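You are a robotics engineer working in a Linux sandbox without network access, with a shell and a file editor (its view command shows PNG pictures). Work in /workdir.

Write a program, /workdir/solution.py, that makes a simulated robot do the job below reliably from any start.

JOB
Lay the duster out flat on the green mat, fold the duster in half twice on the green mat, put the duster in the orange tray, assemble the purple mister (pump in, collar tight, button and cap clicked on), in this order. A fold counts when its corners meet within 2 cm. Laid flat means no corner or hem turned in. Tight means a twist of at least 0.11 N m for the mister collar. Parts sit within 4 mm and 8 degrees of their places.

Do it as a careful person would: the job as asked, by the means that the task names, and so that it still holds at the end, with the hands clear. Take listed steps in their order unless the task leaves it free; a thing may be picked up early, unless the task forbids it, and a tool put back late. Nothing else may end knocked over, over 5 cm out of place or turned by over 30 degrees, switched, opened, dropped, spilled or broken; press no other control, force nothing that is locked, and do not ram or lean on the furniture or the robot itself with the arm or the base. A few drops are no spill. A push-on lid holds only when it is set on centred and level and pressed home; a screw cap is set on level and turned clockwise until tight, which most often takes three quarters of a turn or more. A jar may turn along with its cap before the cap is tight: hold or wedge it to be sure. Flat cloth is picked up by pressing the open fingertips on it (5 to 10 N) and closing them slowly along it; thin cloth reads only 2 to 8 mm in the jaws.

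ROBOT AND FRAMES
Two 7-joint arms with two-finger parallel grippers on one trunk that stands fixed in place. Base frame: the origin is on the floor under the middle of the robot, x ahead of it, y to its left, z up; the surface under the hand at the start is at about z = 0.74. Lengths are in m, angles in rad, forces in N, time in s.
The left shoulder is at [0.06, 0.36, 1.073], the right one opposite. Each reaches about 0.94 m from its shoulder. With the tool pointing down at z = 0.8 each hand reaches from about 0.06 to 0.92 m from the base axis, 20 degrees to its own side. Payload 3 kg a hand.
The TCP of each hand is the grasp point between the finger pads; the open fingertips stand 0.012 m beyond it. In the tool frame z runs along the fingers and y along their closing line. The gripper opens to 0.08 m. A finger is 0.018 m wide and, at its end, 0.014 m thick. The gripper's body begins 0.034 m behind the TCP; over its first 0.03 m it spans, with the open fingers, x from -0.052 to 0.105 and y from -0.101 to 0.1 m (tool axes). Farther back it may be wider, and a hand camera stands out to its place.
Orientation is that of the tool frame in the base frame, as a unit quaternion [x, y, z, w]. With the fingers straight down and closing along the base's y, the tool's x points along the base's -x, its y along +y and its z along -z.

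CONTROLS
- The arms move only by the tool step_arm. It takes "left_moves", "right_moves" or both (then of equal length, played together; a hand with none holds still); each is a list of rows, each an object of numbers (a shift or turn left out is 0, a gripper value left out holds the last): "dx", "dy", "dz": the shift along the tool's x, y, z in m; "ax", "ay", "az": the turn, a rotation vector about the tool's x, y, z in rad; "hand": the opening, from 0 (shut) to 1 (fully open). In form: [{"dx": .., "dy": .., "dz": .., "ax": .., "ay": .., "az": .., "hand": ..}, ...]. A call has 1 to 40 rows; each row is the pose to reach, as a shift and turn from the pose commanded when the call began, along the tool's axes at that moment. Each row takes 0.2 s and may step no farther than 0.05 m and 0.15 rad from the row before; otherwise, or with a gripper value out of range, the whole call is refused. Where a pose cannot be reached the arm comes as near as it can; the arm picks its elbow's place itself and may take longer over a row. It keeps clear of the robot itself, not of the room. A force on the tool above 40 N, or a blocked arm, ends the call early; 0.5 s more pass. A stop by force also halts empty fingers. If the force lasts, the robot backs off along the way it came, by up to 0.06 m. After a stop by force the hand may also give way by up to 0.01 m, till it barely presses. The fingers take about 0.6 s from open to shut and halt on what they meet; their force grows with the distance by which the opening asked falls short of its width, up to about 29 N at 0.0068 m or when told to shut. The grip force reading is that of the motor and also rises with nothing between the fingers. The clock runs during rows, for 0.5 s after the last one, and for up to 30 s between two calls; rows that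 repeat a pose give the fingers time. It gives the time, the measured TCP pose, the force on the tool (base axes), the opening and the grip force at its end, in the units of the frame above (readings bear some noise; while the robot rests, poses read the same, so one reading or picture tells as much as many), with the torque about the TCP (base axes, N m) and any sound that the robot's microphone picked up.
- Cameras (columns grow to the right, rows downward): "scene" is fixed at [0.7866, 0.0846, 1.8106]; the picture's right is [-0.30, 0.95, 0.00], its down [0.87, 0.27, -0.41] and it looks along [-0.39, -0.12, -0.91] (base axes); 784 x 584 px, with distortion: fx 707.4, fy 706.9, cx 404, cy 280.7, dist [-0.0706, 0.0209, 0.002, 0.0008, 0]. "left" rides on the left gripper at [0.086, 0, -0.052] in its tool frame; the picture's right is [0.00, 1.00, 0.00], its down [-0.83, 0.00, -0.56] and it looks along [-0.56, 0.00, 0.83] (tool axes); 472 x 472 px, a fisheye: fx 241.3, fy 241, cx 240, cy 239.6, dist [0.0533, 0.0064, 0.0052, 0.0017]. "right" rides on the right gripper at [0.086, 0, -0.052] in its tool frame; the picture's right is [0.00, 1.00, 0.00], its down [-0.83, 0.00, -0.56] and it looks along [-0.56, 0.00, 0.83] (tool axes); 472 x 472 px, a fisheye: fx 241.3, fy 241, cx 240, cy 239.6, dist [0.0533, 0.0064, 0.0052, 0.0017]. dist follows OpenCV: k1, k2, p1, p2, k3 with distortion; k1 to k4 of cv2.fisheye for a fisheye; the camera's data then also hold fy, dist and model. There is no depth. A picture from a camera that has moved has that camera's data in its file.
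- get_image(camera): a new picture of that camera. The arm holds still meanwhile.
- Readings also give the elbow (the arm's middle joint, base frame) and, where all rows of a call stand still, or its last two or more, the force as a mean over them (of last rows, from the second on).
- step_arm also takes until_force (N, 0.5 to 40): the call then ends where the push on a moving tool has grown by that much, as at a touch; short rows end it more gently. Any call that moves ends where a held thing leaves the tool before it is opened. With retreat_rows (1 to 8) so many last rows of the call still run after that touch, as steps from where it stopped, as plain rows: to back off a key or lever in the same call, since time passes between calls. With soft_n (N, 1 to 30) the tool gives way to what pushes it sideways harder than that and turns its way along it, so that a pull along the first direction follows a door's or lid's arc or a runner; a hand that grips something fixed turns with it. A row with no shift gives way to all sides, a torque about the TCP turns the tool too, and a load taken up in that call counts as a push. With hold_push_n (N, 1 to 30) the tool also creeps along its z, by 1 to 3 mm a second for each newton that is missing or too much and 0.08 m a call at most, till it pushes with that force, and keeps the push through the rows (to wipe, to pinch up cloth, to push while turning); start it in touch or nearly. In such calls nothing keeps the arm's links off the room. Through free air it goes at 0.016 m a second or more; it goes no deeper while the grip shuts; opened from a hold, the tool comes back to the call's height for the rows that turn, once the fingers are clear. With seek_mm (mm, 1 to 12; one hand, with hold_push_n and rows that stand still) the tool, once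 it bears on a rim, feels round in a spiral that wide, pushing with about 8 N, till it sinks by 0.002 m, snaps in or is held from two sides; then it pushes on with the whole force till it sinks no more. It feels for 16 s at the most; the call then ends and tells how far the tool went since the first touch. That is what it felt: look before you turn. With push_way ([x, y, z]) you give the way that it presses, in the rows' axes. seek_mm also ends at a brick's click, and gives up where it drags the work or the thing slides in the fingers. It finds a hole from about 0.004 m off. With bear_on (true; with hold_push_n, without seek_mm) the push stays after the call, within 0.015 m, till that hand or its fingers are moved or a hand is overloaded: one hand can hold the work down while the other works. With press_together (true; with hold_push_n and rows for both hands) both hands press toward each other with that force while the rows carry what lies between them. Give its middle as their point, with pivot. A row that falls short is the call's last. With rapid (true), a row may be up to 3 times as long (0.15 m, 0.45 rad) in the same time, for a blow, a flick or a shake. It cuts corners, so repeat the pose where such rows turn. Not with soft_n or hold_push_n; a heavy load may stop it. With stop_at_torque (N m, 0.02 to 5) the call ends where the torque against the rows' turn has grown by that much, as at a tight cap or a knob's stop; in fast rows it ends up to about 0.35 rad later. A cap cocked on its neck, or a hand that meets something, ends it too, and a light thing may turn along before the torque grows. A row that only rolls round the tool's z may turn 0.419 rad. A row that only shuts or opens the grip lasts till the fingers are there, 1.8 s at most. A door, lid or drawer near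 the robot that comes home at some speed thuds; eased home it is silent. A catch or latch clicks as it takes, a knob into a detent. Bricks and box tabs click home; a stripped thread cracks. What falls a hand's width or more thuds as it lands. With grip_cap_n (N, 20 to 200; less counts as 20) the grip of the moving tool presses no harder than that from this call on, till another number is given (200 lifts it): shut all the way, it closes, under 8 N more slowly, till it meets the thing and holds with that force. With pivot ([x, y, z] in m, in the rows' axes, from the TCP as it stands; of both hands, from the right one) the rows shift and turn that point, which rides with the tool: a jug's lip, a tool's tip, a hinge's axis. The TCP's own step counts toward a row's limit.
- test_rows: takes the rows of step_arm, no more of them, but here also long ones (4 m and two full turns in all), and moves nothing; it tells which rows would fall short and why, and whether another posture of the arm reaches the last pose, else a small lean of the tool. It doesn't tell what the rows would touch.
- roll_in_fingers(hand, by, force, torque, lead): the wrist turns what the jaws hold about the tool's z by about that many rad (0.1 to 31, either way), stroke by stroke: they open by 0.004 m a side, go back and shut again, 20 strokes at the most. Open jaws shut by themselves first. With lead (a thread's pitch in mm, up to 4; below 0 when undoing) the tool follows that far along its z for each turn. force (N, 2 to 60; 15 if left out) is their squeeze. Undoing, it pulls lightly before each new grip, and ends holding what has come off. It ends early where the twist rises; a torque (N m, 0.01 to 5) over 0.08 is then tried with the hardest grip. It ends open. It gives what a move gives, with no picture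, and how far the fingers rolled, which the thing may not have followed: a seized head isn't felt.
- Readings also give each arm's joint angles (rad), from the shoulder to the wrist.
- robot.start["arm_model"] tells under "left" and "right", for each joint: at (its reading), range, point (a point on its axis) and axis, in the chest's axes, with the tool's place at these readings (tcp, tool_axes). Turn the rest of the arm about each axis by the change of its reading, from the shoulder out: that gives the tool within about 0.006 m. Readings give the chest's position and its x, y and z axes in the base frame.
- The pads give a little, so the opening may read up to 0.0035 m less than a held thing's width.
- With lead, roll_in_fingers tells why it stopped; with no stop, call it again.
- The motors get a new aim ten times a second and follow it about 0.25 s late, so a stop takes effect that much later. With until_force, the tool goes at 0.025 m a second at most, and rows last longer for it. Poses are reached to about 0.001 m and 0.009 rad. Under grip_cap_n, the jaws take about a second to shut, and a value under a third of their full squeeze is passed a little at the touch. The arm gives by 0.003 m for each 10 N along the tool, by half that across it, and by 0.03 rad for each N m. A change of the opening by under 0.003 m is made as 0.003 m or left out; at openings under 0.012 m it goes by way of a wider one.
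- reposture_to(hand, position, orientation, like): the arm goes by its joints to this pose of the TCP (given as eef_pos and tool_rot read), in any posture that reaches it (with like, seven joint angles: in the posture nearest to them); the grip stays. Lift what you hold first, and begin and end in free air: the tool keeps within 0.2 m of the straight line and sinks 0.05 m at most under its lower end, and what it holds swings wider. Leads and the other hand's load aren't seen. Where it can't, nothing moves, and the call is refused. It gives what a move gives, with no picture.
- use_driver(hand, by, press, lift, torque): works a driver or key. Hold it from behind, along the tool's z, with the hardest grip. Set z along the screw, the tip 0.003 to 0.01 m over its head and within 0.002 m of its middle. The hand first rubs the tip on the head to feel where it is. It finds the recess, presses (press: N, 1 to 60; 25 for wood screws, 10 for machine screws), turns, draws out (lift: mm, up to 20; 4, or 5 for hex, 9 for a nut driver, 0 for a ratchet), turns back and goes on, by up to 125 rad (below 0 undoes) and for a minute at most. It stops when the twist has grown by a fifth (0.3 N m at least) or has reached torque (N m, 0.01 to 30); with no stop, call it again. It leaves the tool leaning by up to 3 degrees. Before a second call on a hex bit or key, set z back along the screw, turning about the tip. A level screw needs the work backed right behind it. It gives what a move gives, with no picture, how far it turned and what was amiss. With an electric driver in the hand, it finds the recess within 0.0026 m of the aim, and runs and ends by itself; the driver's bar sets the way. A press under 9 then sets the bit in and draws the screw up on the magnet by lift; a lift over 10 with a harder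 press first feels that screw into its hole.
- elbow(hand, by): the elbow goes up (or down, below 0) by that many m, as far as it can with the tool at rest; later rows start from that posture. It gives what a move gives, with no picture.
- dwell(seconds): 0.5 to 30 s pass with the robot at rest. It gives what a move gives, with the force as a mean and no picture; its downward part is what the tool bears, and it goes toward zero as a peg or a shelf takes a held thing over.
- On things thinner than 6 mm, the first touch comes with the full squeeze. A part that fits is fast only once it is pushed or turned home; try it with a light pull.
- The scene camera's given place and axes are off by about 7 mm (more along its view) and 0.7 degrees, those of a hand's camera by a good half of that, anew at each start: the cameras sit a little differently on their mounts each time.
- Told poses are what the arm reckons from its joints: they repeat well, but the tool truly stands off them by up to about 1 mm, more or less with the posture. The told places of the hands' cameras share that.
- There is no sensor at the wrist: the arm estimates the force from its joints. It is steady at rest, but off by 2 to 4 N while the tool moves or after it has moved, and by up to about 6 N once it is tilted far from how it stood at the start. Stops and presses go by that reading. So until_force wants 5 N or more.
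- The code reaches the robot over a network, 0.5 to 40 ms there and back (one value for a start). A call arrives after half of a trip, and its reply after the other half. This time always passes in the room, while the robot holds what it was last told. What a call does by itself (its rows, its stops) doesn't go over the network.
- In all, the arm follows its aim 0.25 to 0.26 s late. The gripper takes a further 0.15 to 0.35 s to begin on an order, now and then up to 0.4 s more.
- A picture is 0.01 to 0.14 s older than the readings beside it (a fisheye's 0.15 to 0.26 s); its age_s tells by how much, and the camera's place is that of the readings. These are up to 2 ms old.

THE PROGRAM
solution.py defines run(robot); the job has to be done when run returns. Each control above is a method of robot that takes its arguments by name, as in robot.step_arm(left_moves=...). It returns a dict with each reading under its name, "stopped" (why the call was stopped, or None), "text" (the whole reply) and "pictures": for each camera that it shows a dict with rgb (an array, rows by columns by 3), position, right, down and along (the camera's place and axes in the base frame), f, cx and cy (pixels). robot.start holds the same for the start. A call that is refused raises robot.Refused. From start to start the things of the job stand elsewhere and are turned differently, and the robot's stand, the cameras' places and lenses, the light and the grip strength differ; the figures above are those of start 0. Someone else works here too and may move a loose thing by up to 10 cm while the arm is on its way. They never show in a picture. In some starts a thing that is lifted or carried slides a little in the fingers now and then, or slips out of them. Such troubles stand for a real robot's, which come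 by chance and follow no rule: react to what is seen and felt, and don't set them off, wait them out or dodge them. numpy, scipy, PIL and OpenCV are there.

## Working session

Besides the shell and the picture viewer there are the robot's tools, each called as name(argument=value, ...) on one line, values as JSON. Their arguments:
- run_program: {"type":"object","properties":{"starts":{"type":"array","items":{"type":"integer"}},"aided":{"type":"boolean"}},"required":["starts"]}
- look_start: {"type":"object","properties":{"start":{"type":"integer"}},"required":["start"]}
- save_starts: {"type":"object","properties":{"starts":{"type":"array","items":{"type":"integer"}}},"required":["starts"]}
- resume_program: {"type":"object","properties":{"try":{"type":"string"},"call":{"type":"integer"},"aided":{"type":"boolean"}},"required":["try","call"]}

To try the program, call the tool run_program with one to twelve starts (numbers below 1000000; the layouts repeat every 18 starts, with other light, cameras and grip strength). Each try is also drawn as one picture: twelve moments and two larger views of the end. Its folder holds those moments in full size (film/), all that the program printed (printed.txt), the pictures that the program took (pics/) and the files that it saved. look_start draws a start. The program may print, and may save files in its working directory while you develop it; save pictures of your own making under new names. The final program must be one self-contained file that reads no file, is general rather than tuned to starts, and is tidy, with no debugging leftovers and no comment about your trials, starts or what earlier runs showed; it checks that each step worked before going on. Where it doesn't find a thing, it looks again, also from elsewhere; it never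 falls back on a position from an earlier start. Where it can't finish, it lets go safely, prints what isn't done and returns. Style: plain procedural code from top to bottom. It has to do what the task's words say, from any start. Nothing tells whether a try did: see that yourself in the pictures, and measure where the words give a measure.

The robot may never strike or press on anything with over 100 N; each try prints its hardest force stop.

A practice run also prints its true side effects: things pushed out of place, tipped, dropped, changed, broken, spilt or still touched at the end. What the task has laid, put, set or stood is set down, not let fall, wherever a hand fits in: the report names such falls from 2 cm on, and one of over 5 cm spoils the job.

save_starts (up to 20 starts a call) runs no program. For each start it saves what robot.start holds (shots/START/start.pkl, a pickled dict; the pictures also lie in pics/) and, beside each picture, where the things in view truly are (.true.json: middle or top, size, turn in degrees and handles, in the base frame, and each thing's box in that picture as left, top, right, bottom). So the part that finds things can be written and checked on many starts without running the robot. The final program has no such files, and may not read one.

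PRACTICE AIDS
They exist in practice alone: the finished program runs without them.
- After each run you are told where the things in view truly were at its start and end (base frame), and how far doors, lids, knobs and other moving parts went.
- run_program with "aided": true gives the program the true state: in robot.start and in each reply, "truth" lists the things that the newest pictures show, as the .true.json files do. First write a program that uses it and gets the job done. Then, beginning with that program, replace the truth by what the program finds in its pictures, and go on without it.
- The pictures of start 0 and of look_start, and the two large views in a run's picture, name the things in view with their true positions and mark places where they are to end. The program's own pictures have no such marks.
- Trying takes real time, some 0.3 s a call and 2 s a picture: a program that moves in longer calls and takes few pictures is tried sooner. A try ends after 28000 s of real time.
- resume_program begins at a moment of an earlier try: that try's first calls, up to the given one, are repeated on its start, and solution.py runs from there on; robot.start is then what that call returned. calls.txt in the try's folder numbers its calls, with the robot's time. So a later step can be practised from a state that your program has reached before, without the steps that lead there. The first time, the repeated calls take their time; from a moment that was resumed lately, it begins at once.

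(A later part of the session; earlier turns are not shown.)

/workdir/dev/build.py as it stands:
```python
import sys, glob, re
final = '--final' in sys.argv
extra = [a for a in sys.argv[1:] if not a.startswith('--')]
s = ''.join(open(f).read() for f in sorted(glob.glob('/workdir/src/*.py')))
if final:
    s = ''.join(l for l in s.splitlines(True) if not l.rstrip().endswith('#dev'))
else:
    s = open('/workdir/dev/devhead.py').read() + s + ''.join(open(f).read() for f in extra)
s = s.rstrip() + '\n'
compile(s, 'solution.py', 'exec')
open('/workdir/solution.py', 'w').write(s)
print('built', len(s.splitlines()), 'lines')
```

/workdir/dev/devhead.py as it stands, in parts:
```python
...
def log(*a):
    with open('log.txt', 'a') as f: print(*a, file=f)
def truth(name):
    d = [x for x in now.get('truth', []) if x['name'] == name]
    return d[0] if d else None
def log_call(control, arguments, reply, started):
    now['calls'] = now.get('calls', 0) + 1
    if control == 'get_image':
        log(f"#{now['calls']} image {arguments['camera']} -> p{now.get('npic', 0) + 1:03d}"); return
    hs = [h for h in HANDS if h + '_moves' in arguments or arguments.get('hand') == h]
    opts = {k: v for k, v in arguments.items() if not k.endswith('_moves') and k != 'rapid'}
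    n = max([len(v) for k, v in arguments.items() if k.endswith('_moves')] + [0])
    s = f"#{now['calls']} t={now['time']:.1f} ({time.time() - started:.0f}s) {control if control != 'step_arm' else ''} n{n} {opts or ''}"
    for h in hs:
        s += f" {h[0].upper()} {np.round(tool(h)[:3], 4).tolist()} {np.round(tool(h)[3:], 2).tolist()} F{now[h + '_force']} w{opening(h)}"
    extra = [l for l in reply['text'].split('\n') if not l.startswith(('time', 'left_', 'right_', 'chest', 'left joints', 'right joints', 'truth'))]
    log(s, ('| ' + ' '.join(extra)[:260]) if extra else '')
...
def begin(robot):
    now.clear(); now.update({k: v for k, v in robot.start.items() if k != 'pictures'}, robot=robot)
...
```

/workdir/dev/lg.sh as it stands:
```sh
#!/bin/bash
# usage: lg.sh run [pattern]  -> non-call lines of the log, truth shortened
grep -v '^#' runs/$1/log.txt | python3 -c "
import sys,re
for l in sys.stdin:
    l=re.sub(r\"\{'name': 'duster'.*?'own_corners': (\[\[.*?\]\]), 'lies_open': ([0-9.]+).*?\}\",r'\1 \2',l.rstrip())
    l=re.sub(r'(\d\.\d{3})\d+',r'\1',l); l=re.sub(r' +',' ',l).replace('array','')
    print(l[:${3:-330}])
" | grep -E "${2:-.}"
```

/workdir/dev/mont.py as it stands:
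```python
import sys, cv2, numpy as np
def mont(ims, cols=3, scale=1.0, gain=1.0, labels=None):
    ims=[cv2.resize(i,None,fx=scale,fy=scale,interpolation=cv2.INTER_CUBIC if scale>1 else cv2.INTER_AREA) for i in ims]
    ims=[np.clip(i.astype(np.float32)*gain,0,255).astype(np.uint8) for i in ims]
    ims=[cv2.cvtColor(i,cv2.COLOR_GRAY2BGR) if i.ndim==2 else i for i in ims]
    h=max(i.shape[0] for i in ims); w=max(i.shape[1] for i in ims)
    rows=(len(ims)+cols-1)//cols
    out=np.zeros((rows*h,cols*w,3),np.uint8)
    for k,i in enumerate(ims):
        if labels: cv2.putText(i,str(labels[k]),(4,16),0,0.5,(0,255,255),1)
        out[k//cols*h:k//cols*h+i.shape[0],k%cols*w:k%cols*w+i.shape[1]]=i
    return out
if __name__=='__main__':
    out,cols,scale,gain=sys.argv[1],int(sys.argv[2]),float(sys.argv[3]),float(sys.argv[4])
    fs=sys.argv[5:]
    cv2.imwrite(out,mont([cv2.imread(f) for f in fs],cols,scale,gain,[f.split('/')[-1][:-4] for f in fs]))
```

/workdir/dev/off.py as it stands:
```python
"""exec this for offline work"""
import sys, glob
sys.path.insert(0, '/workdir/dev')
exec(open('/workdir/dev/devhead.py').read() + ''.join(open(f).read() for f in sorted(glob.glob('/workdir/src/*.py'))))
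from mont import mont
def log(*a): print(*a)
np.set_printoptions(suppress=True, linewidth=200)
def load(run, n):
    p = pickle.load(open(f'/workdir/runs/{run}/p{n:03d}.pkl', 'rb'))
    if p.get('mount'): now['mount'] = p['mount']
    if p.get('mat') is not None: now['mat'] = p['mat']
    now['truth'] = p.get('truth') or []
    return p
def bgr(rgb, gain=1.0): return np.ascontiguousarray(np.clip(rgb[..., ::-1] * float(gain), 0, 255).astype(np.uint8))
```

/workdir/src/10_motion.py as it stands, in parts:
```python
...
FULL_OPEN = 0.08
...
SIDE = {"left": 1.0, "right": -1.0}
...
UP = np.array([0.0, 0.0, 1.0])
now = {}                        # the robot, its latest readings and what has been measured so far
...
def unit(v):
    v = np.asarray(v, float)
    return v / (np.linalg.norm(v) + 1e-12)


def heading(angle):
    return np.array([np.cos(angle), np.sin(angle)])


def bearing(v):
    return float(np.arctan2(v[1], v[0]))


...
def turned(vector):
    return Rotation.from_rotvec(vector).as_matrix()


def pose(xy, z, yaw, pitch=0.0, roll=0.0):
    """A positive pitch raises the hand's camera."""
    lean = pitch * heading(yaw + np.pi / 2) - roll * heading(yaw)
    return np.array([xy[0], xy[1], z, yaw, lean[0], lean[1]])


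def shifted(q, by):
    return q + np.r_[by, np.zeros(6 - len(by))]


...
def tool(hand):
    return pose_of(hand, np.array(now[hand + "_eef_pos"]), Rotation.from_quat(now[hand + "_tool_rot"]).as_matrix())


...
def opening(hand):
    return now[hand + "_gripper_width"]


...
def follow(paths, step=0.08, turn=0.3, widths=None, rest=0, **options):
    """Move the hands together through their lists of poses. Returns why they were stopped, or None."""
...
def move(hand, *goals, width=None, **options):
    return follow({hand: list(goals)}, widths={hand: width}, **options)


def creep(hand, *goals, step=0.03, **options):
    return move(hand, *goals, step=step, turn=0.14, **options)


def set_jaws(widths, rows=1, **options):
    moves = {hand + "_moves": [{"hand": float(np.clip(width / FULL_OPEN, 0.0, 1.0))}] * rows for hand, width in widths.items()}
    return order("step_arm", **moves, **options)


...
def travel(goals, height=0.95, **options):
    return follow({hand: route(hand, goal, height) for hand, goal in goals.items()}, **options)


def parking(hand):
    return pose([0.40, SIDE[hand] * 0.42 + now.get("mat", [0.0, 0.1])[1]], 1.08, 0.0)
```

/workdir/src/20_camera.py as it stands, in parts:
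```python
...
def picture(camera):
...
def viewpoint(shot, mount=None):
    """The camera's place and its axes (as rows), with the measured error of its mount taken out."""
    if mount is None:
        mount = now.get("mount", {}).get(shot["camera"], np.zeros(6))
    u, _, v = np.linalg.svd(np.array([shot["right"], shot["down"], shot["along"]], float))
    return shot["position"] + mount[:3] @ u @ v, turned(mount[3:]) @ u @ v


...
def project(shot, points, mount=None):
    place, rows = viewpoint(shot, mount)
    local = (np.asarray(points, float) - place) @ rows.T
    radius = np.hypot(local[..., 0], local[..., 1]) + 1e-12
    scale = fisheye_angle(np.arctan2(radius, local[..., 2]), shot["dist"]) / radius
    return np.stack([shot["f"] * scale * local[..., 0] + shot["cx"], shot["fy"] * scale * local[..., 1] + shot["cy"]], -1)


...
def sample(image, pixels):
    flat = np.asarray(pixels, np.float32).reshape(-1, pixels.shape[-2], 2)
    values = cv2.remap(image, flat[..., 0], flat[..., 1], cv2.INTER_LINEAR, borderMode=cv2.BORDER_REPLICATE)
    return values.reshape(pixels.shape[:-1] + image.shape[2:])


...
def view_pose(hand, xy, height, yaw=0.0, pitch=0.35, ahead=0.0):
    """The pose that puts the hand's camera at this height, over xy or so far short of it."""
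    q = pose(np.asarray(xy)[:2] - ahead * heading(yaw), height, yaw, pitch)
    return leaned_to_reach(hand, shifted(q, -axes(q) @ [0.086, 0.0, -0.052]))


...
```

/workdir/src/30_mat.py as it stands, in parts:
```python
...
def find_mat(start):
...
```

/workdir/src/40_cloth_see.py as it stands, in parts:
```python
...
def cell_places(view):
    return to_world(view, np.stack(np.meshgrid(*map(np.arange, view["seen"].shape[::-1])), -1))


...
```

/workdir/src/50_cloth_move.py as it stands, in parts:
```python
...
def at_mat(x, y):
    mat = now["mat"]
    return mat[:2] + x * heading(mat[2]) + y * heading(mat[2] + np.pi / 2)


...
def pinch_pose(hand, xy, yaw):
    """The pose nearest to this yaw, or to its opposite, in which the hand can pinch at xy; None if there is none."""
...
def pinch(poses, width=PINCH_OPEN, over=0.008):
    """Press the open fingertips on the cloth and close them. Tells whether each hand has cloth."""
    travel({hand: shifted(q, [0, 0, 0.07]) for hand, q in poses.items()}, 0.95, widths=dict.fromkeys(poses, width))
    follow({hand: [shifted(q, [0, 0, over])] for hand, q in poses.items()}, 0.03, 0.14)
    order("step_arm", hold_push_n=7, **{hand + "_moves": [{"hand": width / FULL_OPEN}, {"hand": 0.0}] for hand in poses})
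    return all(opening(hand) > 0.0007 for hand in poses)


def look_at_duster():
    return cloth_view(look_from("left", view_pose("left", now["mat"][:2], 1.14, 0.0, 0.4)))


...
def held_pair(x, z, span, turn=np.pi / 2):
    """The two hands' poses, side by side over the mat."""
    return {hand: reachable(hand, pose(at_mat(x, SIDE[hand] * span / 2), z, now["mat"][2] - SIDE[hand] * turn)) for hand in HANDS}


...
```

View /workdir/v/b.png

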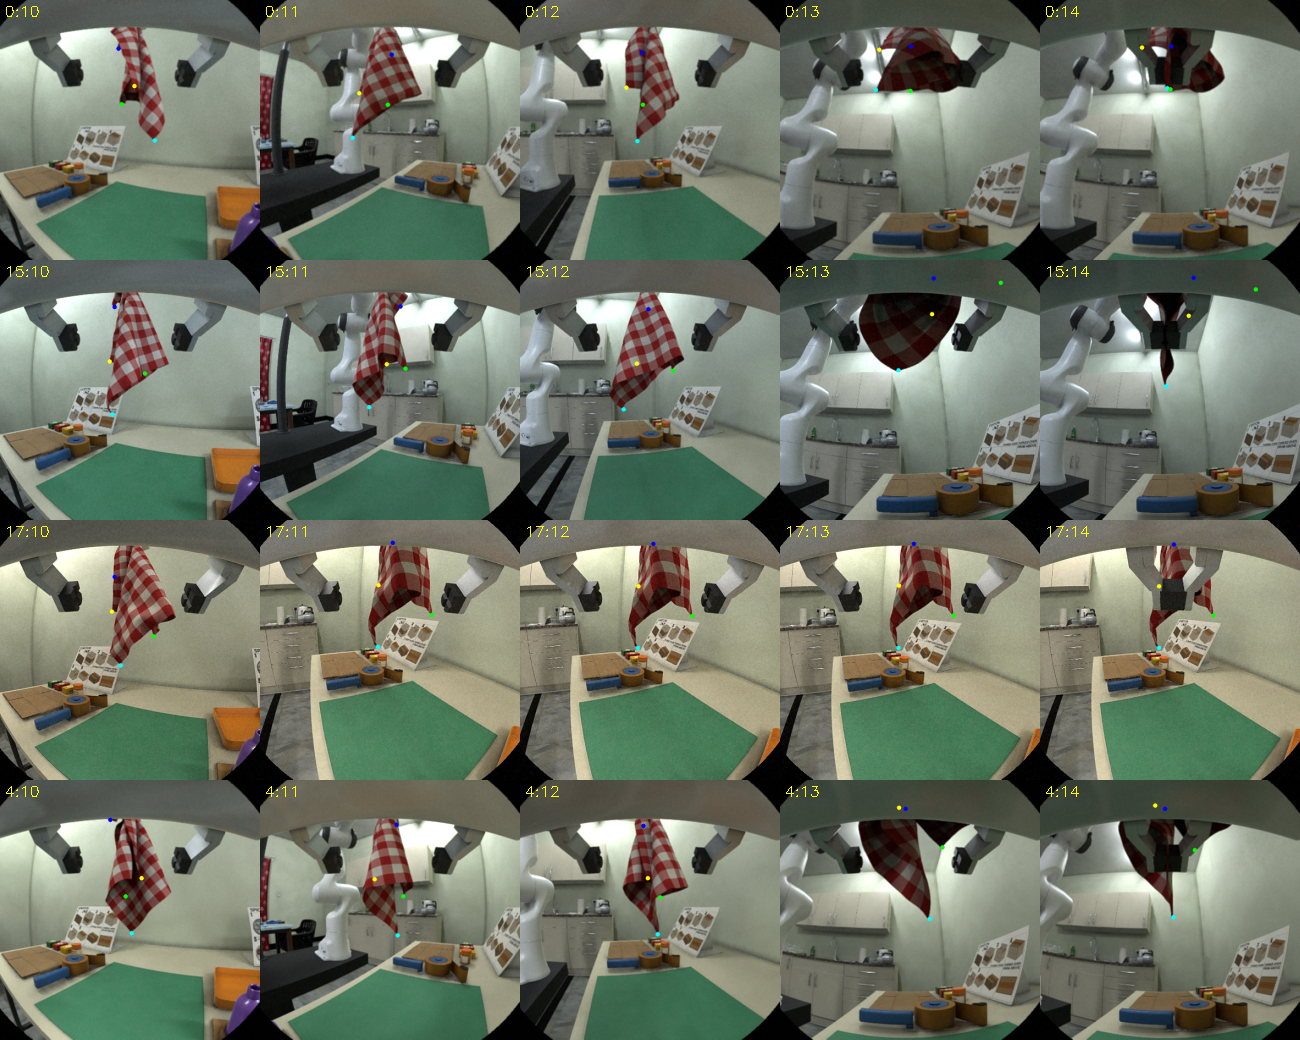

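View /workdir/v/a.png

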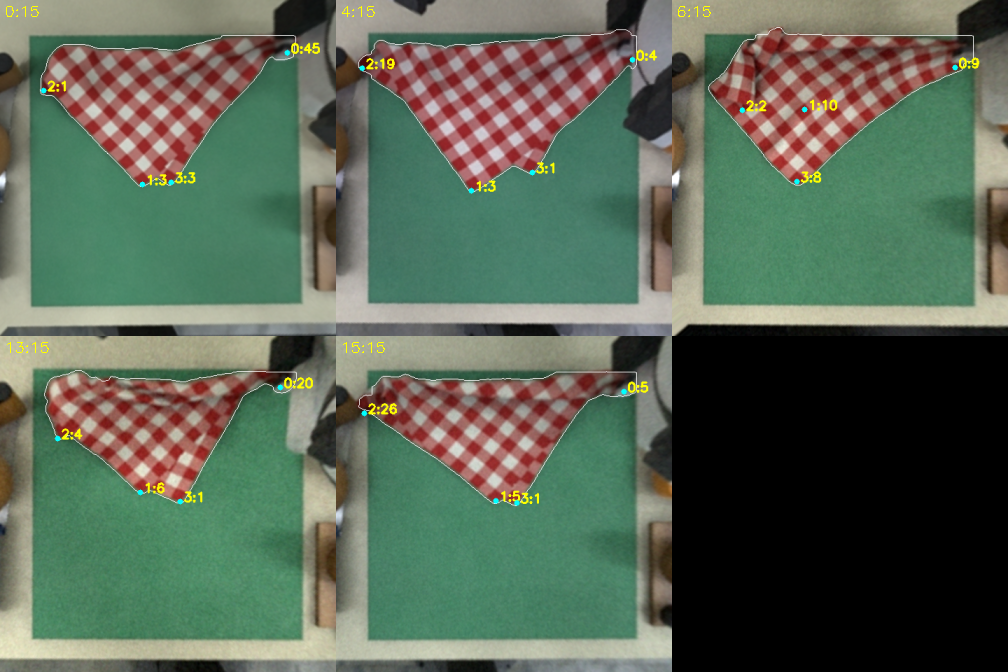

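```bash
cd /workdir && grep '^#2[3-9] \|^#3[0-2] ' runs/010_start17/log.txt | cut -c1-420; grep -h "out of reach\|stopped" runs/010_start{4,6,13,15}/log.txt | cut -c1-330 | head -8; python3 - <<'E'
import pickle,numpy as np
np.set_printoptions(precision=3,suppress=True)
s=pickle.load(open('shots/0/start.pkl','rb'))
m=s['arm_model']; print(m.keys()); 
for h in ('left','right'):
    print(h, type(m[h]), m[h] if h=='left' else '')
E
```

```text
#23 t=36.7 (14s)  n2 {'hold_push_n': 7} L [0.7483, 0.2268, 0.7602] [-1.84, -0.0, -0.01] F[-0.1, 0.1, 7.6] w0.0023 
#24 t=39.3 (9s)  n10  L [0.6263, 0.1667, 1.2769] [-1.57, 0.0, 0.01] F[-0.6, -0.1, -0.5] w0.0022 
#25 t=42.0 (7s)  n7  R [0.4587, 0.0777, 1.0409] [0.5, 0.46, -0.85] F[-2.9, -0.9, -1.0] w0.0799 
#26 image right -> p010
#27 t=45.2 (7s)  n9  R [0.5516, 0.0519, 1.0408] [1.07, 0.61, -0.38] F[-3.9, -0.3, -2.7] w0.0799 | right hand out of reach, approached as far as the arm can: row 3 (row 3: joint 3, 6 at its end (1 is at the shoulder); short by 0.019 m and 0.122 rad)
#28 image right -> p011
#29 t=45.9 (1s)  n4  R [0.552, 0.0509, 1.0403] [1.08, 0.62, -0.39] F[-2.7, -0.4, -2.3] w0.0799 | right hand out of reach, approached as far as the arm can: row 1 (row 1: joint 3, 6 at its end (1 is at the shoulder); short by 0.036 m and 0.192 rad)
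#30 image right -> p012
#31 t=46.8 (2s)  n4  R [0.5524, 0.051, 1.0398] [1.08, 0.63, -0.38] F[-2.8, 1.1, -2.1] w0.0799 | right hand out of reach, approached as far as the arm can: row 1 (row 1: joint 3, 6 at its end (1 is at the shoulder); short by 0.015 m and 0.192 rad)
#32 t=47.5 (1s)  n10  R [0.5526, 0.0521, 1.0389] [1.08, 0.63, -0.38] F[-2.6, 0.2, -2.5] w0.0799 | right hand out of reach, approached as far as the arm can: row 1 (row 1: joint 3, 6 at its end (1 is at the shoulder); short by 0.013 m and 0.105 rad)
#43 t=66.0 (5s)  n5  L [0.5354, 0.2035, 1.0046] [-0.39, 0.11, 0.21] F[-0.4, 0.3, 1.0] w0.0304 | left hand out of reach, approached as far as the arm can: row 2 (row 2: the arm would meet the other arm; short by 0.01 m and 0.052 rad)
#44 t=66.7 (2s)  n8  L [0.5354, 0.2038, 1.005] [-0.39, 0.11, 0.22] F[-0.5, 0.7, 0.8] w0.0304 | left hand out of reach, approached as far as the arm can: row 1 (row 1: the arm would meet the other arm; short by 0.03 m and 0.035 rad)
#45 t=68.9 (5s)  n2 {'hold_push_n': 7} L [0.5353, 0.2033, 1.004] [-0.39, 0.11, 0.21] F[0.8, 0.2, -0.1] w0.0304 | left hand out of reach, approached as far as the arm can: row 1 (row 1: the arm would meet the robot's body; short by 0.0 m and 0.0 rad)
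#41 t=59.8 (5s)  n8  L [0.5498, 0.1407, 1.0055] [-0.91, 0.12, 0.21] F[0.7, 1.1, 0.3] w0.0799 | left hand out of reach, approached as far as the arm can: row 4 (row 4: the arm would meet the other arm; short by 0.027 m and 0.157 rad)
#43 t=61.3 (3s)  n7  L [0.5501, 0.1411, 1.0052] [-0.92, 0.12, 0.21] F[1.0, 1.0, 0.2] w0.03 | left hand out of reach, approached as far as the arm can: row 2 (row 2: the arm would meet the other arm; short by 0.023 m and 0.262 rad)
#44 t=62.0 (2s)  n9  L [0.5501, 0.1411, 1.0052] [-0.92, 0.12, 0.21] F[1.1, 1.1, 0.0] w0.03 | left hand out of reach, approached as far as the arm can: row 1 (row 1: the arm would meet the other arm; short by 0.028 m and 0.122 rad)
#45 t=62.8 (1s)  n2 {'hold_push_n': 7} L [0.55, 0.1412, 1.0027] [-0.92, 0.12, 0.21] F[0.3, 0.4, 0.4] w0.03 | left hand out of reach, approached as far as the arm can: row 1 (row 1: the arm would meet the robot's body; short by 0.0 m and 0.0 rad)
#43 t=68.9 (6s)  n7  L [0.5987, 0.2366, 1.0107] [-0.24, 0.13, 0.24] F[0.3, -1.8, 1.5] w0.03 | left hand out of reach, approached as far as the arm can: row 3 (row 3: the arm would meet the other arm; short by 0.019 m and 0.175 rad)
dict_keys(['left', 'right'])
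left <class 'dict'> {'at': [0.55711, -0.27559, 0.15184, 2.32949, 0.0466, 1.0849, 0.6819], 'range': [[-2.86234, 2.86234], [-1.72788, 1.72788], [-2.86234, 2.86234], [0.10472, 3.03687], [-2.86234, 2.86234], [-0.57596, 3.12414], [-3.64774, 2.07694]], 'point': [[0.06, 0.36, 0.0], [0.06, 0.36, 0.0], [-0.013, 0.4055, 0.3041], [0.047, 0.3534, 0.3263], [0.3382, 0.1122, 0.2199], [0.3382, 0.1122, 0.2199], [0.4066, 0.0568, 0.1129]], 'axis': [[0.0, 0.0, -1.0], [0.5287, 0.8488, 0.0], [0.231, -0.1439, -0.9623], [0.6461, 0.7621, 0.0412], [-0.6868, 0.5571, 0.4668], [0.6299, 0.7767, -0.0001], [-0.0001, 0.0002, 1.0]], 'slides': [False, False, False, False, False, False, False], 'tcp': [0.4066, 0.0568, 0.0129], 'tool_axes': [[-1.0, -0.0005, -0.0001], [-0.0005, 1.0, -0.0002], [0.0001, -0.0002, -1.0]]}
right <class 'dict'> 
```

```bash
cd /workdir && python3 - <<'E'
s=open('dev/devhead.py').read()
s=s.replace("""    if control == 'get_image':
        log(""","""    with open('moves.pkl', 'ab') as f: pickle.dump((control, arguments, {k: v for k, v in reply.items() if k.startswith(('left_', 'right_', 'time', 'stopped'))}), f)
    if control == 'get_image':
        log(""")
s=s.replace("""w{opening(h)}\"""","""w{opening(h)} J{np.round(now[h + '_joint angles'], 1).tolist()}\"""")
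open('dev/devhead.py','w').write(s)
E
python3 -c "
import pickle;s=pickle.load(open('/workdir/shots/0/start.pkl','rb'));print([k for k in s])"
cat > dev/e9.py <<'E'
def spin_views(holder, looker, centre):
    s=SIDE[looker]
    top=pose(centre,1.28,-SIDE[holder]*0.0)
    move(holder, shifted(tool(holder),[0,0,0.1]) if tool(holder)[2]<0.9 else tool(holder), top, step=0.06)
    move(looker, view_pose(looker, centre, 1.08, -s*1.1, -0.6, 0.28), width=FULL_OPEN, rest=2)
    shots=[]
    for a in np.linspace(0,2.8,8):
        move(holder, pose(centre,1.28,-SIDE[holder]*a), rest=2)
        shot=picture(looker); shots.append(shot)
        log('SPIN',holder,round(a,2),now['npic'],tool(holder).round(4).tolist(),truth('duster'))
    return shots

def run(robot):
    begin(robot)
    find_mat(robot.start)
    centre=at_mat(-0.06,0)
    for rep in range(3):
        travel({'right':parking('right')})
        v=look_at_duster()
        dist=ndimage.distance_transform_edt(v['mask'])*v['cell']
        ring=cell_places(v)[np.abs(dist-0.025)<0.001]
        c=cell_places(v)[v['mask']].mean(0)
        xy=ring[np.argmax((ring-c)@heading([2.6,1.5,3.5][rep]))]
        q=pinch_pose('left',xy,bearing(c-xy))
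        log('pinched',pinch({'left':q},over=0.015))
        spin_views('left','right',centre)
        corners=np.array(truth('duster')['own_corners']); tip=corners[np.argmin(corners[:,2])]
        grip=tip+0.024*unit(tool('left')[:3]-tip)
        goal = pose(grip[:2], grip[2], np.pi / 2, -1.3)
        move("right", shifted(goal, [0, -0.09, -0.01]))
        creep("right", shifted(goal, [0, -0.02, -0.01]), goal, rest=1)
        set_jaws({"right": 0.0})
        log("TAKEN", opening("left"), opening("right"), truth("duster"))
        span=np.linalg.norm(tool('left')[:3]-tool('right')[:3])
        follow({h:[p] for h,p in held_pair(-0.06,1.2,span*0.9).items()},0.05,0.2)
        set_jaws({'left':0.06})
        move('left',pose(at_mat(-0.1,0.3),1.2,-1.1))
        spin_views('right','left',centre)
        move('left',parking('left'))
        move('right',pose(centre,1.15,1.0),pose(centre+[0.05,0],0.85,1.0))
        set_jaws({'right':0.06})
        move('right',pose(centre,1.1,0.5))
E
python3 dev/build.py dev/e9.py
```

```text
['stopped', 'text', 'time', 'left_eef_pos', 'left_tool_rot', 'left_force', 'left_torque', 'left_gripper_width', 'left_finger_force', 'left_joint angles', 'left_elbow', 'right_eef_pos', 'right_tool_rot', 'right_force', 'right_torque', 'right_gripper_width', 'right_finger_force', 'right_joint angles', 'right_elbow', 'chest position', 'chest axes', 'pictures', 'arm_model']
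built 663 lines
```

run_program(starts=[1,8,12], aided=true)

```text
start 1: the program ran to its end; ended at 200 s after 174 calls; force stops 0; side effects: none; picture: runs/011_start1/film.png
truly, at the start (base frame, m): duster middle [0.534, 0.03, 0.761], its own corners [[0.498, -0.021, 0.744], [0.454, 0.031, 0.756], [0.617, 0.066, 0.744], [0.613, 0.004, 0.744]], 23% lying open; green mat top [0.525, 0.068, 0.743], turned 90.0 degrees; duster tray top [0.663, -0.26, 0.744], turned -87.0 degrees; mister pump middle [0.459, -0.335, 0.817], turned -90.0 degrees; mister collar middle [0.392, -0.265, 0.76], turned -23.0 degrees; spray button middle [0.339, -0.205, 0.748], turned -176.0 degrees; mister cap middle [0.324, -0.273, 0.754], turned 90.0 degrees; mister bottle middle [0.44, -0.188, 0.81], turned -90.0 degrees; salt pot middle [0.455, -0.425, 0.767], turned 90.0 degrees; coriander pot middle [0.535, -0.425, 0.767], turned 90.0 degrees; mister board middle [0.425, -0.25, 0.786], turned -90.0 degrees; turmeric pot middle [0.375, -0.425, 0.767], turned 90.0 degrees; cumin pot middle [0.615, -0.425, 0.767], turned 90.0 degrees; pepper pot middle [0.455, -0.507, 0.767], turned 90.0 degrees; chilli pot middle [0.535, -0.507, 0.767], turned 90.0 degrees; cardamom pot middle [0.375, -0.507, 0.767], turned 90.0 degrees
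truly, at the end (base frame, m): duster middle [0.537, 0.082, 0.766], its own corners [[0.443, 0.114, 0.747], [0.548, 0.023, 0.754], [0.544, 0.036, 0.746], [0.554, 0.019, 0.744]], 18% lying open; green mat top [0.525, 0.068, 0.743], turned 90.0 degrees; duster tray top [0.663, -0.26, 0.744], turned -87.0 degrees; mister pump middle [0.459, -0.335, 0.817], turned -90.0 degrees; mister collar middle [0.392, -0.265, 0.76], turned -23.0 degrees; spray button middle [0.339, -0.205, 0.748], turned -176.0 degrees; mister cap middle [0.324, -0.273, 0.754], turned 90.0 degrees; brown carton back bottom flap middle [0.396, 0.52, 0.751], turned to 0.0 degrees (shut 90.0, open 0.0); brown carton right bottom flap middle [0.4, 0.49, 0.744], turned to -0.0 degrees (shut 90.0, open 0.0); brown carton back wall middle [0.485, 0.52, 0.751], turned to 178.0 degrees (shut 90.0, open 0.0); brown carton right wall middle [0.485, 0.49, 0.744], turned to 2.0 degrees (shut 90.0, open 0.0); brown carton back top flap middle [0.574, 0.52, 0.751], turned to 0.0 degrees (shut 90.0, open 0.0); blue tape gun middle [0.519, 0.333, 0.769], turned 0.0 degrees; brown carton right top flap middle [0.57, 0.49, 0.744], turned to -0.0 degrees (shut 90.0, open 0.0); brown carton front bottom flap middle [0.396, 0.67, 0.742], turned to 0.0 degrees (shut 90.0, open 0.0); mister bottle middle [0.44, -0.188, 0.81], turned -90.0 degrees
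truly, parts that move: brown carton back bottom flap turns from 90 (shut) to 0 (open) degrees: 0 at the start, 0 to 0 on the way, 0 at the end; brown carton right bottom flap turns from 90 (shut) to 0 (open) degrees: -0 at the start, -0 to -0 on the way, -0 at the end; brown carton back wall turns from 90 (shut) to 0 (open) degrees: 178 at the start, 178 to 178 on the way, 178 at the end; brown carton right wall turns from 90 (shut) to 0 (open) degrees: 2 at the start, 2 to 2 on the way, 2 at the end; brown carton back top flap turns from 90 (shut) to 0 (open) degrees: 0 at the start, 0 to 0 on the way, 0 at the end; brown carton right top flap turns from 90 (shut) to 0 (open) degrees: -0 at the start, -0 to -0 on the way, -0 at the end; brown carton front bottom flap turns from 90 (shut) to 0 (open) degrees: 0 at the start, 0 to 0 on the way, 0 at the end; brown carton left bottom flap turns from 90 (shut) to 0 (open) degrees: 0 at the start, 0 to 0 on the way, 0 at the end

start 8: the program ran to its end; ended at 204 s after 174 calls; force stops 0; side effects: none; picture: runs/011_start8/film.png
truly, at the start (base frame, m): duster middle [0.582, 0.064, 0.765], its own corners [[0.516, 0.026, 0.744], [0.521, 0.108, 0.759], [0.674, 0.064, 0.744], [0.6, 0.016, 0.744]], 20% lying open; green mat top [0.525, 0.118, 0.743], turned 90.0 degrees; duster tray top [0.671, -0.213, 0.744], turned -87.0 degrees; mister pump middle [0.459, -0.285, 0.817], turned -90.0 degrees; mister collar middle [0.357, -0.182, 0.76], turned -15.0 degrees; spray button middle [0.328, -0.308, 0.748], turned -17.0 degrees; mister cap middle [0.422, -0.229, 0.762], turned -38.0 degrees; coriander pot middle [0.535, -0.375, 0.767], turned 90.0 degrees; cumin pot middle [0.615, -0.375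, 0.767], turned 90.0 degrees; spice spoon middle [0.686, -0.38, 0.779], turned -90.0 degrees; salt pot middle [0.455, -0.375, 0.767], turned 90.0 degrees; mister bottle middle [0.44, -0.138, 0.81], turned -90.0 degrees; spice spoon middle [0.686, -0.45, 0.779], turned -90.0 degrees; chilli pot middle [0.535, -0.457, 0.767], turned 90.0 degrees; orange tray middle [0.671, -0.213, 0.757], turned -87.0 degrees; blue tape gun middle [0.519, 0.383, 0.769], turned 0.0 degrees
truly, at the end (base frame, m): duster middle [0.511, 0.142, 0.765], its own corners [[0.432, 0.178, 0.744], [0.471, 0.091, 0.744], [0.601, 0.056, 0.744], [0.511, 0.116, 0.744]], 20% lying open; green mat top [0.525, 0.118, 0.743], turned 90.0 degrees; duster tray top [0.671, -0.213, 0.744], turned -87.0 degrees; mister pump middle [0.456, -0.278, 0.817], turned -91.0 degrees; mister collar middle [0.356, -0.177, 0.76], turned -16.0 degrees; spray button middle [0.328, -0.308, 0.748], turned -17.0 degrees; mister cap middle [0.419, -0.228, 0.763], turned -129.0 degrees; brown carton back bottom flap middle [0.396, 0.57, 0.751], turned to 0.0 degrees (shut 90.0, open 0.0); brown carton right bottom flap middle [0.4, 0.54, 0.744], turned to -0.0 degrees (shut 90.0, open 0.0); brown carton back wall middle [0.485, 0.57, 0.751], turned to 178.0 degrees (shut 90.0, open 0.0); brown carton right wall middle [0.485, 0.54, 0.744], turned to 2.0 degrees (shut 90.0, open 0.0); brown carton back top flap middle [0.574, 0.57, 0.751], turned to 0.0 degrees (shut 90.0, open 0.0); blue tape gun middle [0.519, 0.383, 0.769], turned 0.0 degrees; brown carton right top flap middle [0.57, 0.54, 0.744], turned to -0.0 degrees (shut 90.0, open 0.0); mister bottle middle [0.446, -0.124, 0.815], turned -90.0 degrees; brown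 carton front bottom flap middle [0.396, 0.72, 0.742], turned to 0.0 degrees (shut 90.0, open 0.0)
truly, parts that move: brown carton back bottom flap turns from 90 (shut) to 0 (open) degrees: 0 at the start, 0 to 0 on the way, 0 at the end; brown carton right bottom flap turns from 90 (shut) to 0 (open) degrees: -0 at the start, -0 to -0 on the way, -0 at the end; brown carton back wall turns from 90 (shut) to 0 (open) degrees: 178 at the start, 178 to 178 on the way, 178 at the end; brown carton right wall turns from 90 (shut) to 0 (open) degrees: 2 at the start, 2 to 2 on the way, 2 at the end; brown carton back top flap turns from 90 (shut) to 0 (open) degrees: 0 at the start, 0 to 0 on the way, 0 at the end; brown carton front bottom flap turns from 90 (shut) to 0 (open) degrees: 0 at the start, 0 to 0 on the way, 0 at the end; brown carton left bottom flap turns from 90 (shut) to 0 (open) degrees: 0 at the start, 0 to 0 on the way, 0 at the end; brown carton right top flap turns from 90 (shut) to 0 (open) degrees: -0 at the start, -0 to -0 on the way, -0 at the end

start 12: the program ran to its end; ended at 191 s after 174 calls; force stops 0; side effects: none; picture: runs/011_start12/film.png
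truly, at the start (base frame, m): duster middle [0.616, 0.135, 0.764], its own corners [[0.568, 0.105, 0.744], [0.543, 0.168, 0.765], [0.715, 0.168, 0.744], [0.653, 0.084, 0.744]], 23% lying open; green mat top [0.575, 0.168, 0.743], turned 90.0 degrees; duster tray top [0.755, -0.164, 0.744], turned -93.0 degrees; mister pump middle [0.509, -0.235, 0.817], turned -90.0 degrees; mister collar middle [0.373, -0.257, 0.752], turned 34.0 degrees; spray button middle [0.427, -0.267, 0.748], turned 54.0 degrees; mister cap middle [0.516, -0.164, 0.762], turned 81.0 degrees; mister bottle middle [0.49, -0.088, 0.81], turned -90.0 degrees; salt pot middle [0.505, -0.325, 0.767], turned 90.0 degrees; mister board middle [0.475, -0.15, 0.786], turned -90.0 degrees; coriander pot middle [0.585, -0.325, 0.767], turned 90.0 degrees; turmeric pot middle [0.425, -0.325, 0.767], turned 90.0 degrees; cumin pot middle [0.665, -0.325, 0.767], turned 90.0 degrees; pepper pot middle [0.505, -0.407, 0.767], turned 90.0 degrees; chilli pot middle [0.585, -0.407, 0.767], turned 90.0 degrees; cardamom pot middle [0.425, -0.407, 0.767], turned 90.0 degrees
truly, at the end (base frame, m): duster middle [0.548, 0.104, 0.756], its own corners [[0.671, 0.084, 0.744], [0.635, 0.051, 0.744], [0.45, -0.009, 0.744], [0.432, 0.05, 0.744]], 33% lying open; green mat top [0.575, 0.168, 0.743], turned 90.0 degrees; duster tray top [0.755, -0.164, 0.744], turned -93.0 degrees; mister pump middle [0.509, -0.235, 0.817], turned -90.0 degrees; mister collar middle [0.373, -0.257, 0.752], turned 34.0 degrees; spray button middle [0.427, -0.267, 0.748], turned 54.0 degrees; mister cap middle [0.516, -0.164, 0.762], turned 81.0 degrees; brown carton back bottom flap middle [0.446, 0.62, 0.751], turned to 0.0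 degrees (shut 90.0, open 0.0); brown carton right bottom flap middle [0.45, 0.59, 0.744], turned to -0.0 degrees (shut 90.0, open 0.0); brown carton back wall middle [0.535, 0.62, 0.751], turned to 178.0 degrees (shut 90.0, open 0.0); brown carton right wall middle [0.535, 0.59, 0.744], turned to 2.0 degrees (shut 90.0, open 0.0); blue tape gun middle [0.569, 0.433, 0.769], turned 0.0 degrees; brown carton left bottom flap middle [0.45, 0.8, 0.748], turned to 0.0 degrees (shut 90.0, open 0.0); brown carton back top flap middle [0.624, 0.62, 0.751], turned to 0.0 degrees (shut 90.0, open 0.0); brown carton right top flap middle [0.62, 0.59, 0.744], turned to -0.0 degrees (shut 90.0, open 0.0); brown carton left wall middle [0.535, 0.8, 0.748], turned to 2.0 degrees (shut 90.0, open 0.0)
truly, parts that move: brown carton back bottom flap turns from 90 (shut) to 0 (open) degrees: 0 at the start, 0 to 0 on the way, 0 at the end; brown carton right bottom flap turns from 90 (shut) to 0 (open) degrees: -0 at the start, -0 to -0 on the way, -0 at the end; brown carton back wall turns from 90 (shut) to 0 (open) degrees: 178 at the start, 178 to 178 on the way, 178 at the end; brown carton right wall turns from 90 (shut) to 0 (open) degrees: 2 at the start, 2 to 2 on the way, 2 at the end; brown carton front bottom flap turns from 90 (shut) to 0 (open) degrees: 0 at the start, 0 to 0 on the way, 0 at the end; brown carton back top flap turns from 90 (shut) to 0 (open) degrees: 0 at the start, 0 to 0 on the way, 0 at the end; brown carton left bottom flap turns from 90 (shut) to 0 (open) degrees: 0 at the start, 0 to 0 on the way, 0 at the end; brown carton right top flap turns from 90 (shut) to 0 (open) degrees: -0 at the start, -0 to -0 on the way, -0 at the end
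```

```bash
cd /workdir; grep -h "out of reach" runs/011_start*/log.txt | cut -c1-300 | head -5; for k in 1 8 12; do dev/lg.sh 011_start$k 'TAKEN|pinched'; done; python3 - <<'E'
exec(open('/workdir/dev/off.py').read())
last=None
for n in range(9,61):
    try: p=load('011_start8',n)
    except: break
    b=truth('mister bottle')
    if b and b['centre']!=last: print(n,p['call'],b['centre']); last=b['centre']
# rigid rotation check + corner geometry
import re
for k in (1,8,12):
  for rep in range(3):
    for first in (10,18):
        rows=[]
        for j in (0,3,7):
            p=load(f'011_start{k}',first+17*rep+j); d=truth('duster')
            if not d: continue
            c=np.array(d['own_corners'])-[*at_mat(-0.06,0),1.28]
            a=(1 if first==18 else -1)*0.4*j
            c=c@turned([0,0,a])
            rows.append(c)
        if len(rows)==3: print(k,rep,first,'drift',np.linalg.norm(rows[1]-rows[0],axis=1).max().round(3),np.linalg.norm(rows[2]-rows[1],axis=1).max().round(3), 'r',np.linalg.norm(rows[2],axis=1).round(3), 'rad',np.linalg.norm(rows[2][:,:2],axis=1).round(3),'ang',np.arctan2(rows[2][:,1],rows[2][:,0]).round(1))
E
```

```text
#103 t=123.4 (2s)  n3  R [0.4646, 0.0667, 1.2787] [0.0, 0.0, -0.0] F[0.4, 1.7, 0.7] w0.0 J[2.8, -0.5, -1.6, 1.3, -0.5, 1.8, 1.1] | right hand out of reach, approached as far as the arm can: row 1 (row 1: joint 1 at its end (1 is at the shoulder); short by 0.003 m and 0.0 rad)
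#105 t=124.4 (1s)  n4  R [0.4661, 0.0665, 1.2805] [0.27, 0.0, 0.0] F[0.2, 0.5, 1.4] w0.0 J[2.9, -0.5, -1.7, 1.3, -0.5, 1.7, 0.8] | right hand out of reach, approached as far as the arm can: row 2 (row 2: joint 1 at its end (1 is at the shoulder); short by 0.002 m and 0.14 rad)
#113 t=129.3 (1s)  n4  R [0.4664, 0.0663, 1.2809] [1.59, 0.01, 0.0] F[0.9, -0.3, -0.8] w0.0 J[2.9, -0.5, -1.7, 1.3, -0.5, 1.7, -0.5] | right hand out of reach, approached as far as the arm can: row 1 (row 1: joint 1 at its end (1 is at the shoulder); short by 0.004 m and 0.209 rad)
#117 t=131.7 (1s)  n4  R [0.466, 0.0662, 1.281] [2.47, 0.0, -0.01] F[1.7, 1.3, 0.9] w0.0 J[2.9, -0.5, -1.6, 1.3, -0.5, 1.7, -1.4] | right hand out of reach, approached as far as the arm can: row 1 (row 1: joint 1 at its end (1 is at the shoulder); short by 0.002 m and 0.14 rad)
#49 t=66.2 (7s)  n7  R [0.5153, 0.1484, 1.2694] [0.19, -0.0, -0.0] F[0.7, -0.3, 0.3] w0.0019 J[1.1, 0.8, -0.8, 0.4, 0.6, 2.0, 0.5] | right hand out of reach, approached as far as the arm can: row 7 (row 7: the arm is stretched; short by 0.021 m and 0.192 rad)
pinched True
TAKEN 0.001 0.002 [[0.456, 0.069, 0.98], [0.481, 0.13, 1.119], [0.491, 0.06, 1.15], [0.468, 0.04, 1.023]] 0.11
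pinched True
TAKEN 0.002 0.0 [[0.388, 0.12, 1.103], [0.439, 0.078, 1.117], [0.484, 0.086, 1.111], [0.476, 0.085, 1.222]] 0.12
pinched True
TAKEN 0.002 0.001 [[0.478, 0.061, 1.244], [0.487, 0.04, 1.041], [0.4, 0.04, 0.928], [0.402, 0.007, 1.043]] 0.09
pinched True
TAKEN 0.002 0.001 [[0.461, 0.1, 1.038], [0.487, 0.113, 1.258], [0.471, 0.088, 1.036], [0.397, 0.157, 0.939]] 0.15
pinched True
TAKEN 0.002 0.0 [[0.339, 0.151, 1.094], [0.508, 0.114, 1.107], [0.449, 0.114, 1.151], [0.474, 0.056, 1.26]] 0.14
pinched True
TAKEN 0.001 0.002 [[0.486, 0.123, 1.249], [0.503, 0.095, 0.995], [0.44, 0.088, 0.885], [0.548, 0.087, 1.018]] 0.1
pinched True
TAKEN 0.002 0.001 [[0.491, 0.125, 1.035], [0.539, 0.167, 1.255], [0.491, 0.149, 1.036], [0.483, 0.191, 0.932]] 0.15
pinched True
TAKEN 0.002 0.003 [[0.53, 0.214, 1.012], [0.538, 0.234, 1.014], [0.554, 0.162, 1.256], [0.461, 0.113, 1.1]] 0.1
pinched True
TAKEN 0.002 0.003 [[0.475, 0.192, 1.063], [0.474, 0.203, 1.056], [0.47, 0.176, 1.137], [0.472, 0.15, 1.185]] 0.12
9 21 [0.44, -0.138, 0.81]
1 0 10 drift 0.005 0.03 r [0.301 0.173 0.133 0.26 ] rad [0.01  0.065 0.026 0.031] ang [-0.5 -2.   2.4  1.4]
1 0 18 drift 0.013 0.016 r [0.022 0.249 0.363 0.227] rad [0.021 0.049 0.031 0.066] ang [ 3.1 -1.5  0.8  1.1]
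1 1 10 drift 0.012 0.006 r [0.202 0.176 0.174 0.062] rad [0.089 0.068 0.03  0.019] ang [-0.6  0.9 -1.7 -2.2]
1 1 18 drift 0.145 0.185 r [0.544 0.541 0.55  0.511] rad [0.095 0.07  0.129 0.104] ang [ 0.3 -1.9 -1.  -1.4]
1 2 10 drift 0.034 0.01 r [0.039 0.241 0.355 0.251] rad [0.014 0.052 0.074 0.088] ang [ 2.3  1.7 -0.1  0.3]
1 2 18 drift 0.018 0.015 r [0.346 0.215 0.029 0.247] rad [0.032 0.013 0.029 0.018] ang [ 1.2 -1.8  3.  -1.6]
8 0 10 drift 0.006 0.013 r [0.242 0.032 0.246 0.351] rad [0.027 0.023 0.038 0.071] ang [ 0.8  2.6  1.4 -0.5]
8 0 18 drift 0.025 0.022 r [0.283 0.366 0.216 0.036] rad [0.051 0.052 0.07  0.015] ang [-0.6  3.1 -0.5 -3.1]
8 1 10 drift 0.006 0.012 r [0.222 0.179 0.129 0.065] rad [0.095 0.055 0.019 0.063] ang [-0.7 -3.1  0.1  1.4]
8 1 18 drift 0.205 0.261 r [0.541 0.566 0.54  0.555] rad [0.072 0.182 0.074 0.161] ang [ 0.  -1.  -1.6 -2.8]
8 2 10 drift 0.007 0.01 r [0.037 0.288 0.399 0.276] rad [0.021 0.045 0.046 0.089] ang [3.  2.1 0.3 2.3]
8 2 18 drift 0.044 0.003 r [0.37  0.241 0.022 0.253] rad [0.044 0.056 0.021 0.035] ang [ 1.8 -1.8 -2.6 -0.7]
12 0 10 drift 0.027 0.023 r [0.248 0.035 0.245 0.355] rad [0.047 0.024 0.034 0.049] ang [ 0.6  2.8  0.1 -1.1]
12 0 18 drift 0.037 0.041 r [0.262 0.369 0.233 0.033] rad [0.036 0.038 0.039 0.032] ang [ 1.6 -2.2 -1.3  1.7]
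12 1 10 drift 0.022 0.004 r [0.272 0.273 0.046 0.191] rad [0.019 0.042 0.04  0.094] ang [-2.9 -2.8  2.7  0.5]
12 1 18 drift 0.14 0.179 r [0.159 0.161 0.295 0.289] rad [0.112 0.125 0.075 0.045] ang [1.9 2.1 2.8 1.3]
12 2 10 drift 0.009 0.015 r [0.217 0.232 0.172 0.105] rad [0.032 0.053 0.074 0.046] ang [ 0.7 -0.9  0.9  0.2]
12 2 18 drift 0.202 0.252 r [0.135 0.145 0.339 0.34 ] rad [0.105 0.108 0.177 0.136] ang [1.9 1.9 1.4 1.6]
```

```bash
cd /workdir && python3 - <<'E'
exec(open('/workdir/dev/off.py').read())
ims=[];lab=[]
for k,first in ((1,18),(1,52),(8,18),(8,52),(12,18)):
    for j in range(8):
        p=load(f'011_start{k}',first+j); d=truth('duster')
        c=np.array([*at_mat(-0.06,0),1.06]); pl=viewpoint(p)[0]; side=unit(np.cross(c-pl,UP))
        u,z=np.meshgrid(np.arange(-0.11,0.11,0.0013),np.arange(0.1,-0.2,-0.0013))
        pts=c+u[...,None]*side+z[...,None]*UP
        im=bgr(sample(p['rgb'],project(p,pts)),1.5)
        n=np.cross(side,UP)
        if d:
          for i,q in enumerate(d['own_corners']):
            q=np.array(q); q=pl+(q-pl)*((c-pl)@n)/((q-pl)@n)
            cv2.circle(im,(int(((q-c)@side+0.11)/0.0013),int((0.1-(q-c)[2])/0.0013)),3,[(255,255,0),(0,255,255),(255,0,0),(0,255,0)][i],-1)
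        ims.append(im); lab.append(f'{k}:{first+j}')
cv2.imwrite('v/a.png',mont(ims,8,1,1,lab))
E
grep -n "F\[[^]]*[1-9][0-9]\.[0-9]" runs/011_start8/log.txt | cut -c1-250 | head; grep '^#1[3-5][0-9] ' runs/011_start8/log.txt | grep ' R ' | cut -c1-200
```

```text
#130 t=161.7 (6s)  n7  R [0.3823, -0.0416, 1.0867] [1.11, 0.54, -0.27] F[2.8, 0.1, 0.0] w0.0801 J[1.7, -0.9, -1.0, 2.7, -1.0, 0.6, 0.3] 
#147 t=174.0 (5s)  n4  R [0.4304, 0.0034, 0.8978] [1.57, 1.31, -0.0] F[3.6, 2.2, -1.3] w0.0801 J[2.2, -1.6, -2.1, 2.5, -1.3, -0.0, -0.7] 
#148 t=175.5 (5s)  n5  R [0.4307, 0.0929, 0.9081] [1.57, 1.3, 0.0] F[2.6, 2.2, 0.5] w0.0801 J[2.6, -1.3, -2.1, 2.3, -1.1, -0.3, -0.6] 
#149 t=177.2 (5s)  n1  R [0.4307, 0.0928, 0.9079] [1.57, 1.3, -0.0] F[2.6, 2.2, 0.4] w0.002 J[2.6, -1.3, -2.1, 2.3, -1.1, -0.3, -0.6] 
#150 t=179.2 (8s)  n7  L [0.4643, 0.2875, 1.1999] [-1.57, -0.0, -0.0] F[-0.2, 0.2, 0.6] w0.0017 J[0.2, -0.5, 0.0, 2.2, 0.0, 1.4, -1.4] R [0.4645, -0.0497, 1.1993] [1.57, -0.0, 0.0] F[1.8, -1.6, -1.4] 
#153 t=184.3 (11s)  n7  R [0.464, 0.1189, 1.2808] [-0.0, -0.0, -0.01] F[-0.8, -1.0, -1.6] w0.002 J[1.6, 0.4, -1.0, 1.1, 0.3, 1.7, 0.7] 
#155 t=187.0 (3s)  n3  R [0.4652, 0.1187, 1.2797] [0.0, -0.0, 0.01] F[0.8, -0.4, -1.1] w0.002 J[1.5, 0.4, -1.0, 1.1, 0.4, 1.8, 0.7] 
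#157 t=188.3 (5s)  n4  R [0.4647, 0.119, 1.2804] [0.39, 0.0, -0.0] F[-0.4, -2.6, 1.0] w0.002 J[1.5, 0.4, -0.9, 1.1, 0.3, 1.7, 0.3] 
#159 t=189.7 (5s)  n4  R [0.465, 0.1187, 1.2797] [0.81, -0.0, 0.0] F[0.3, -3.3, -1.0] w0.002 J[1.4, 0.4, -0.8, 1.1, 0.3, 1.7, -0.1] 
```

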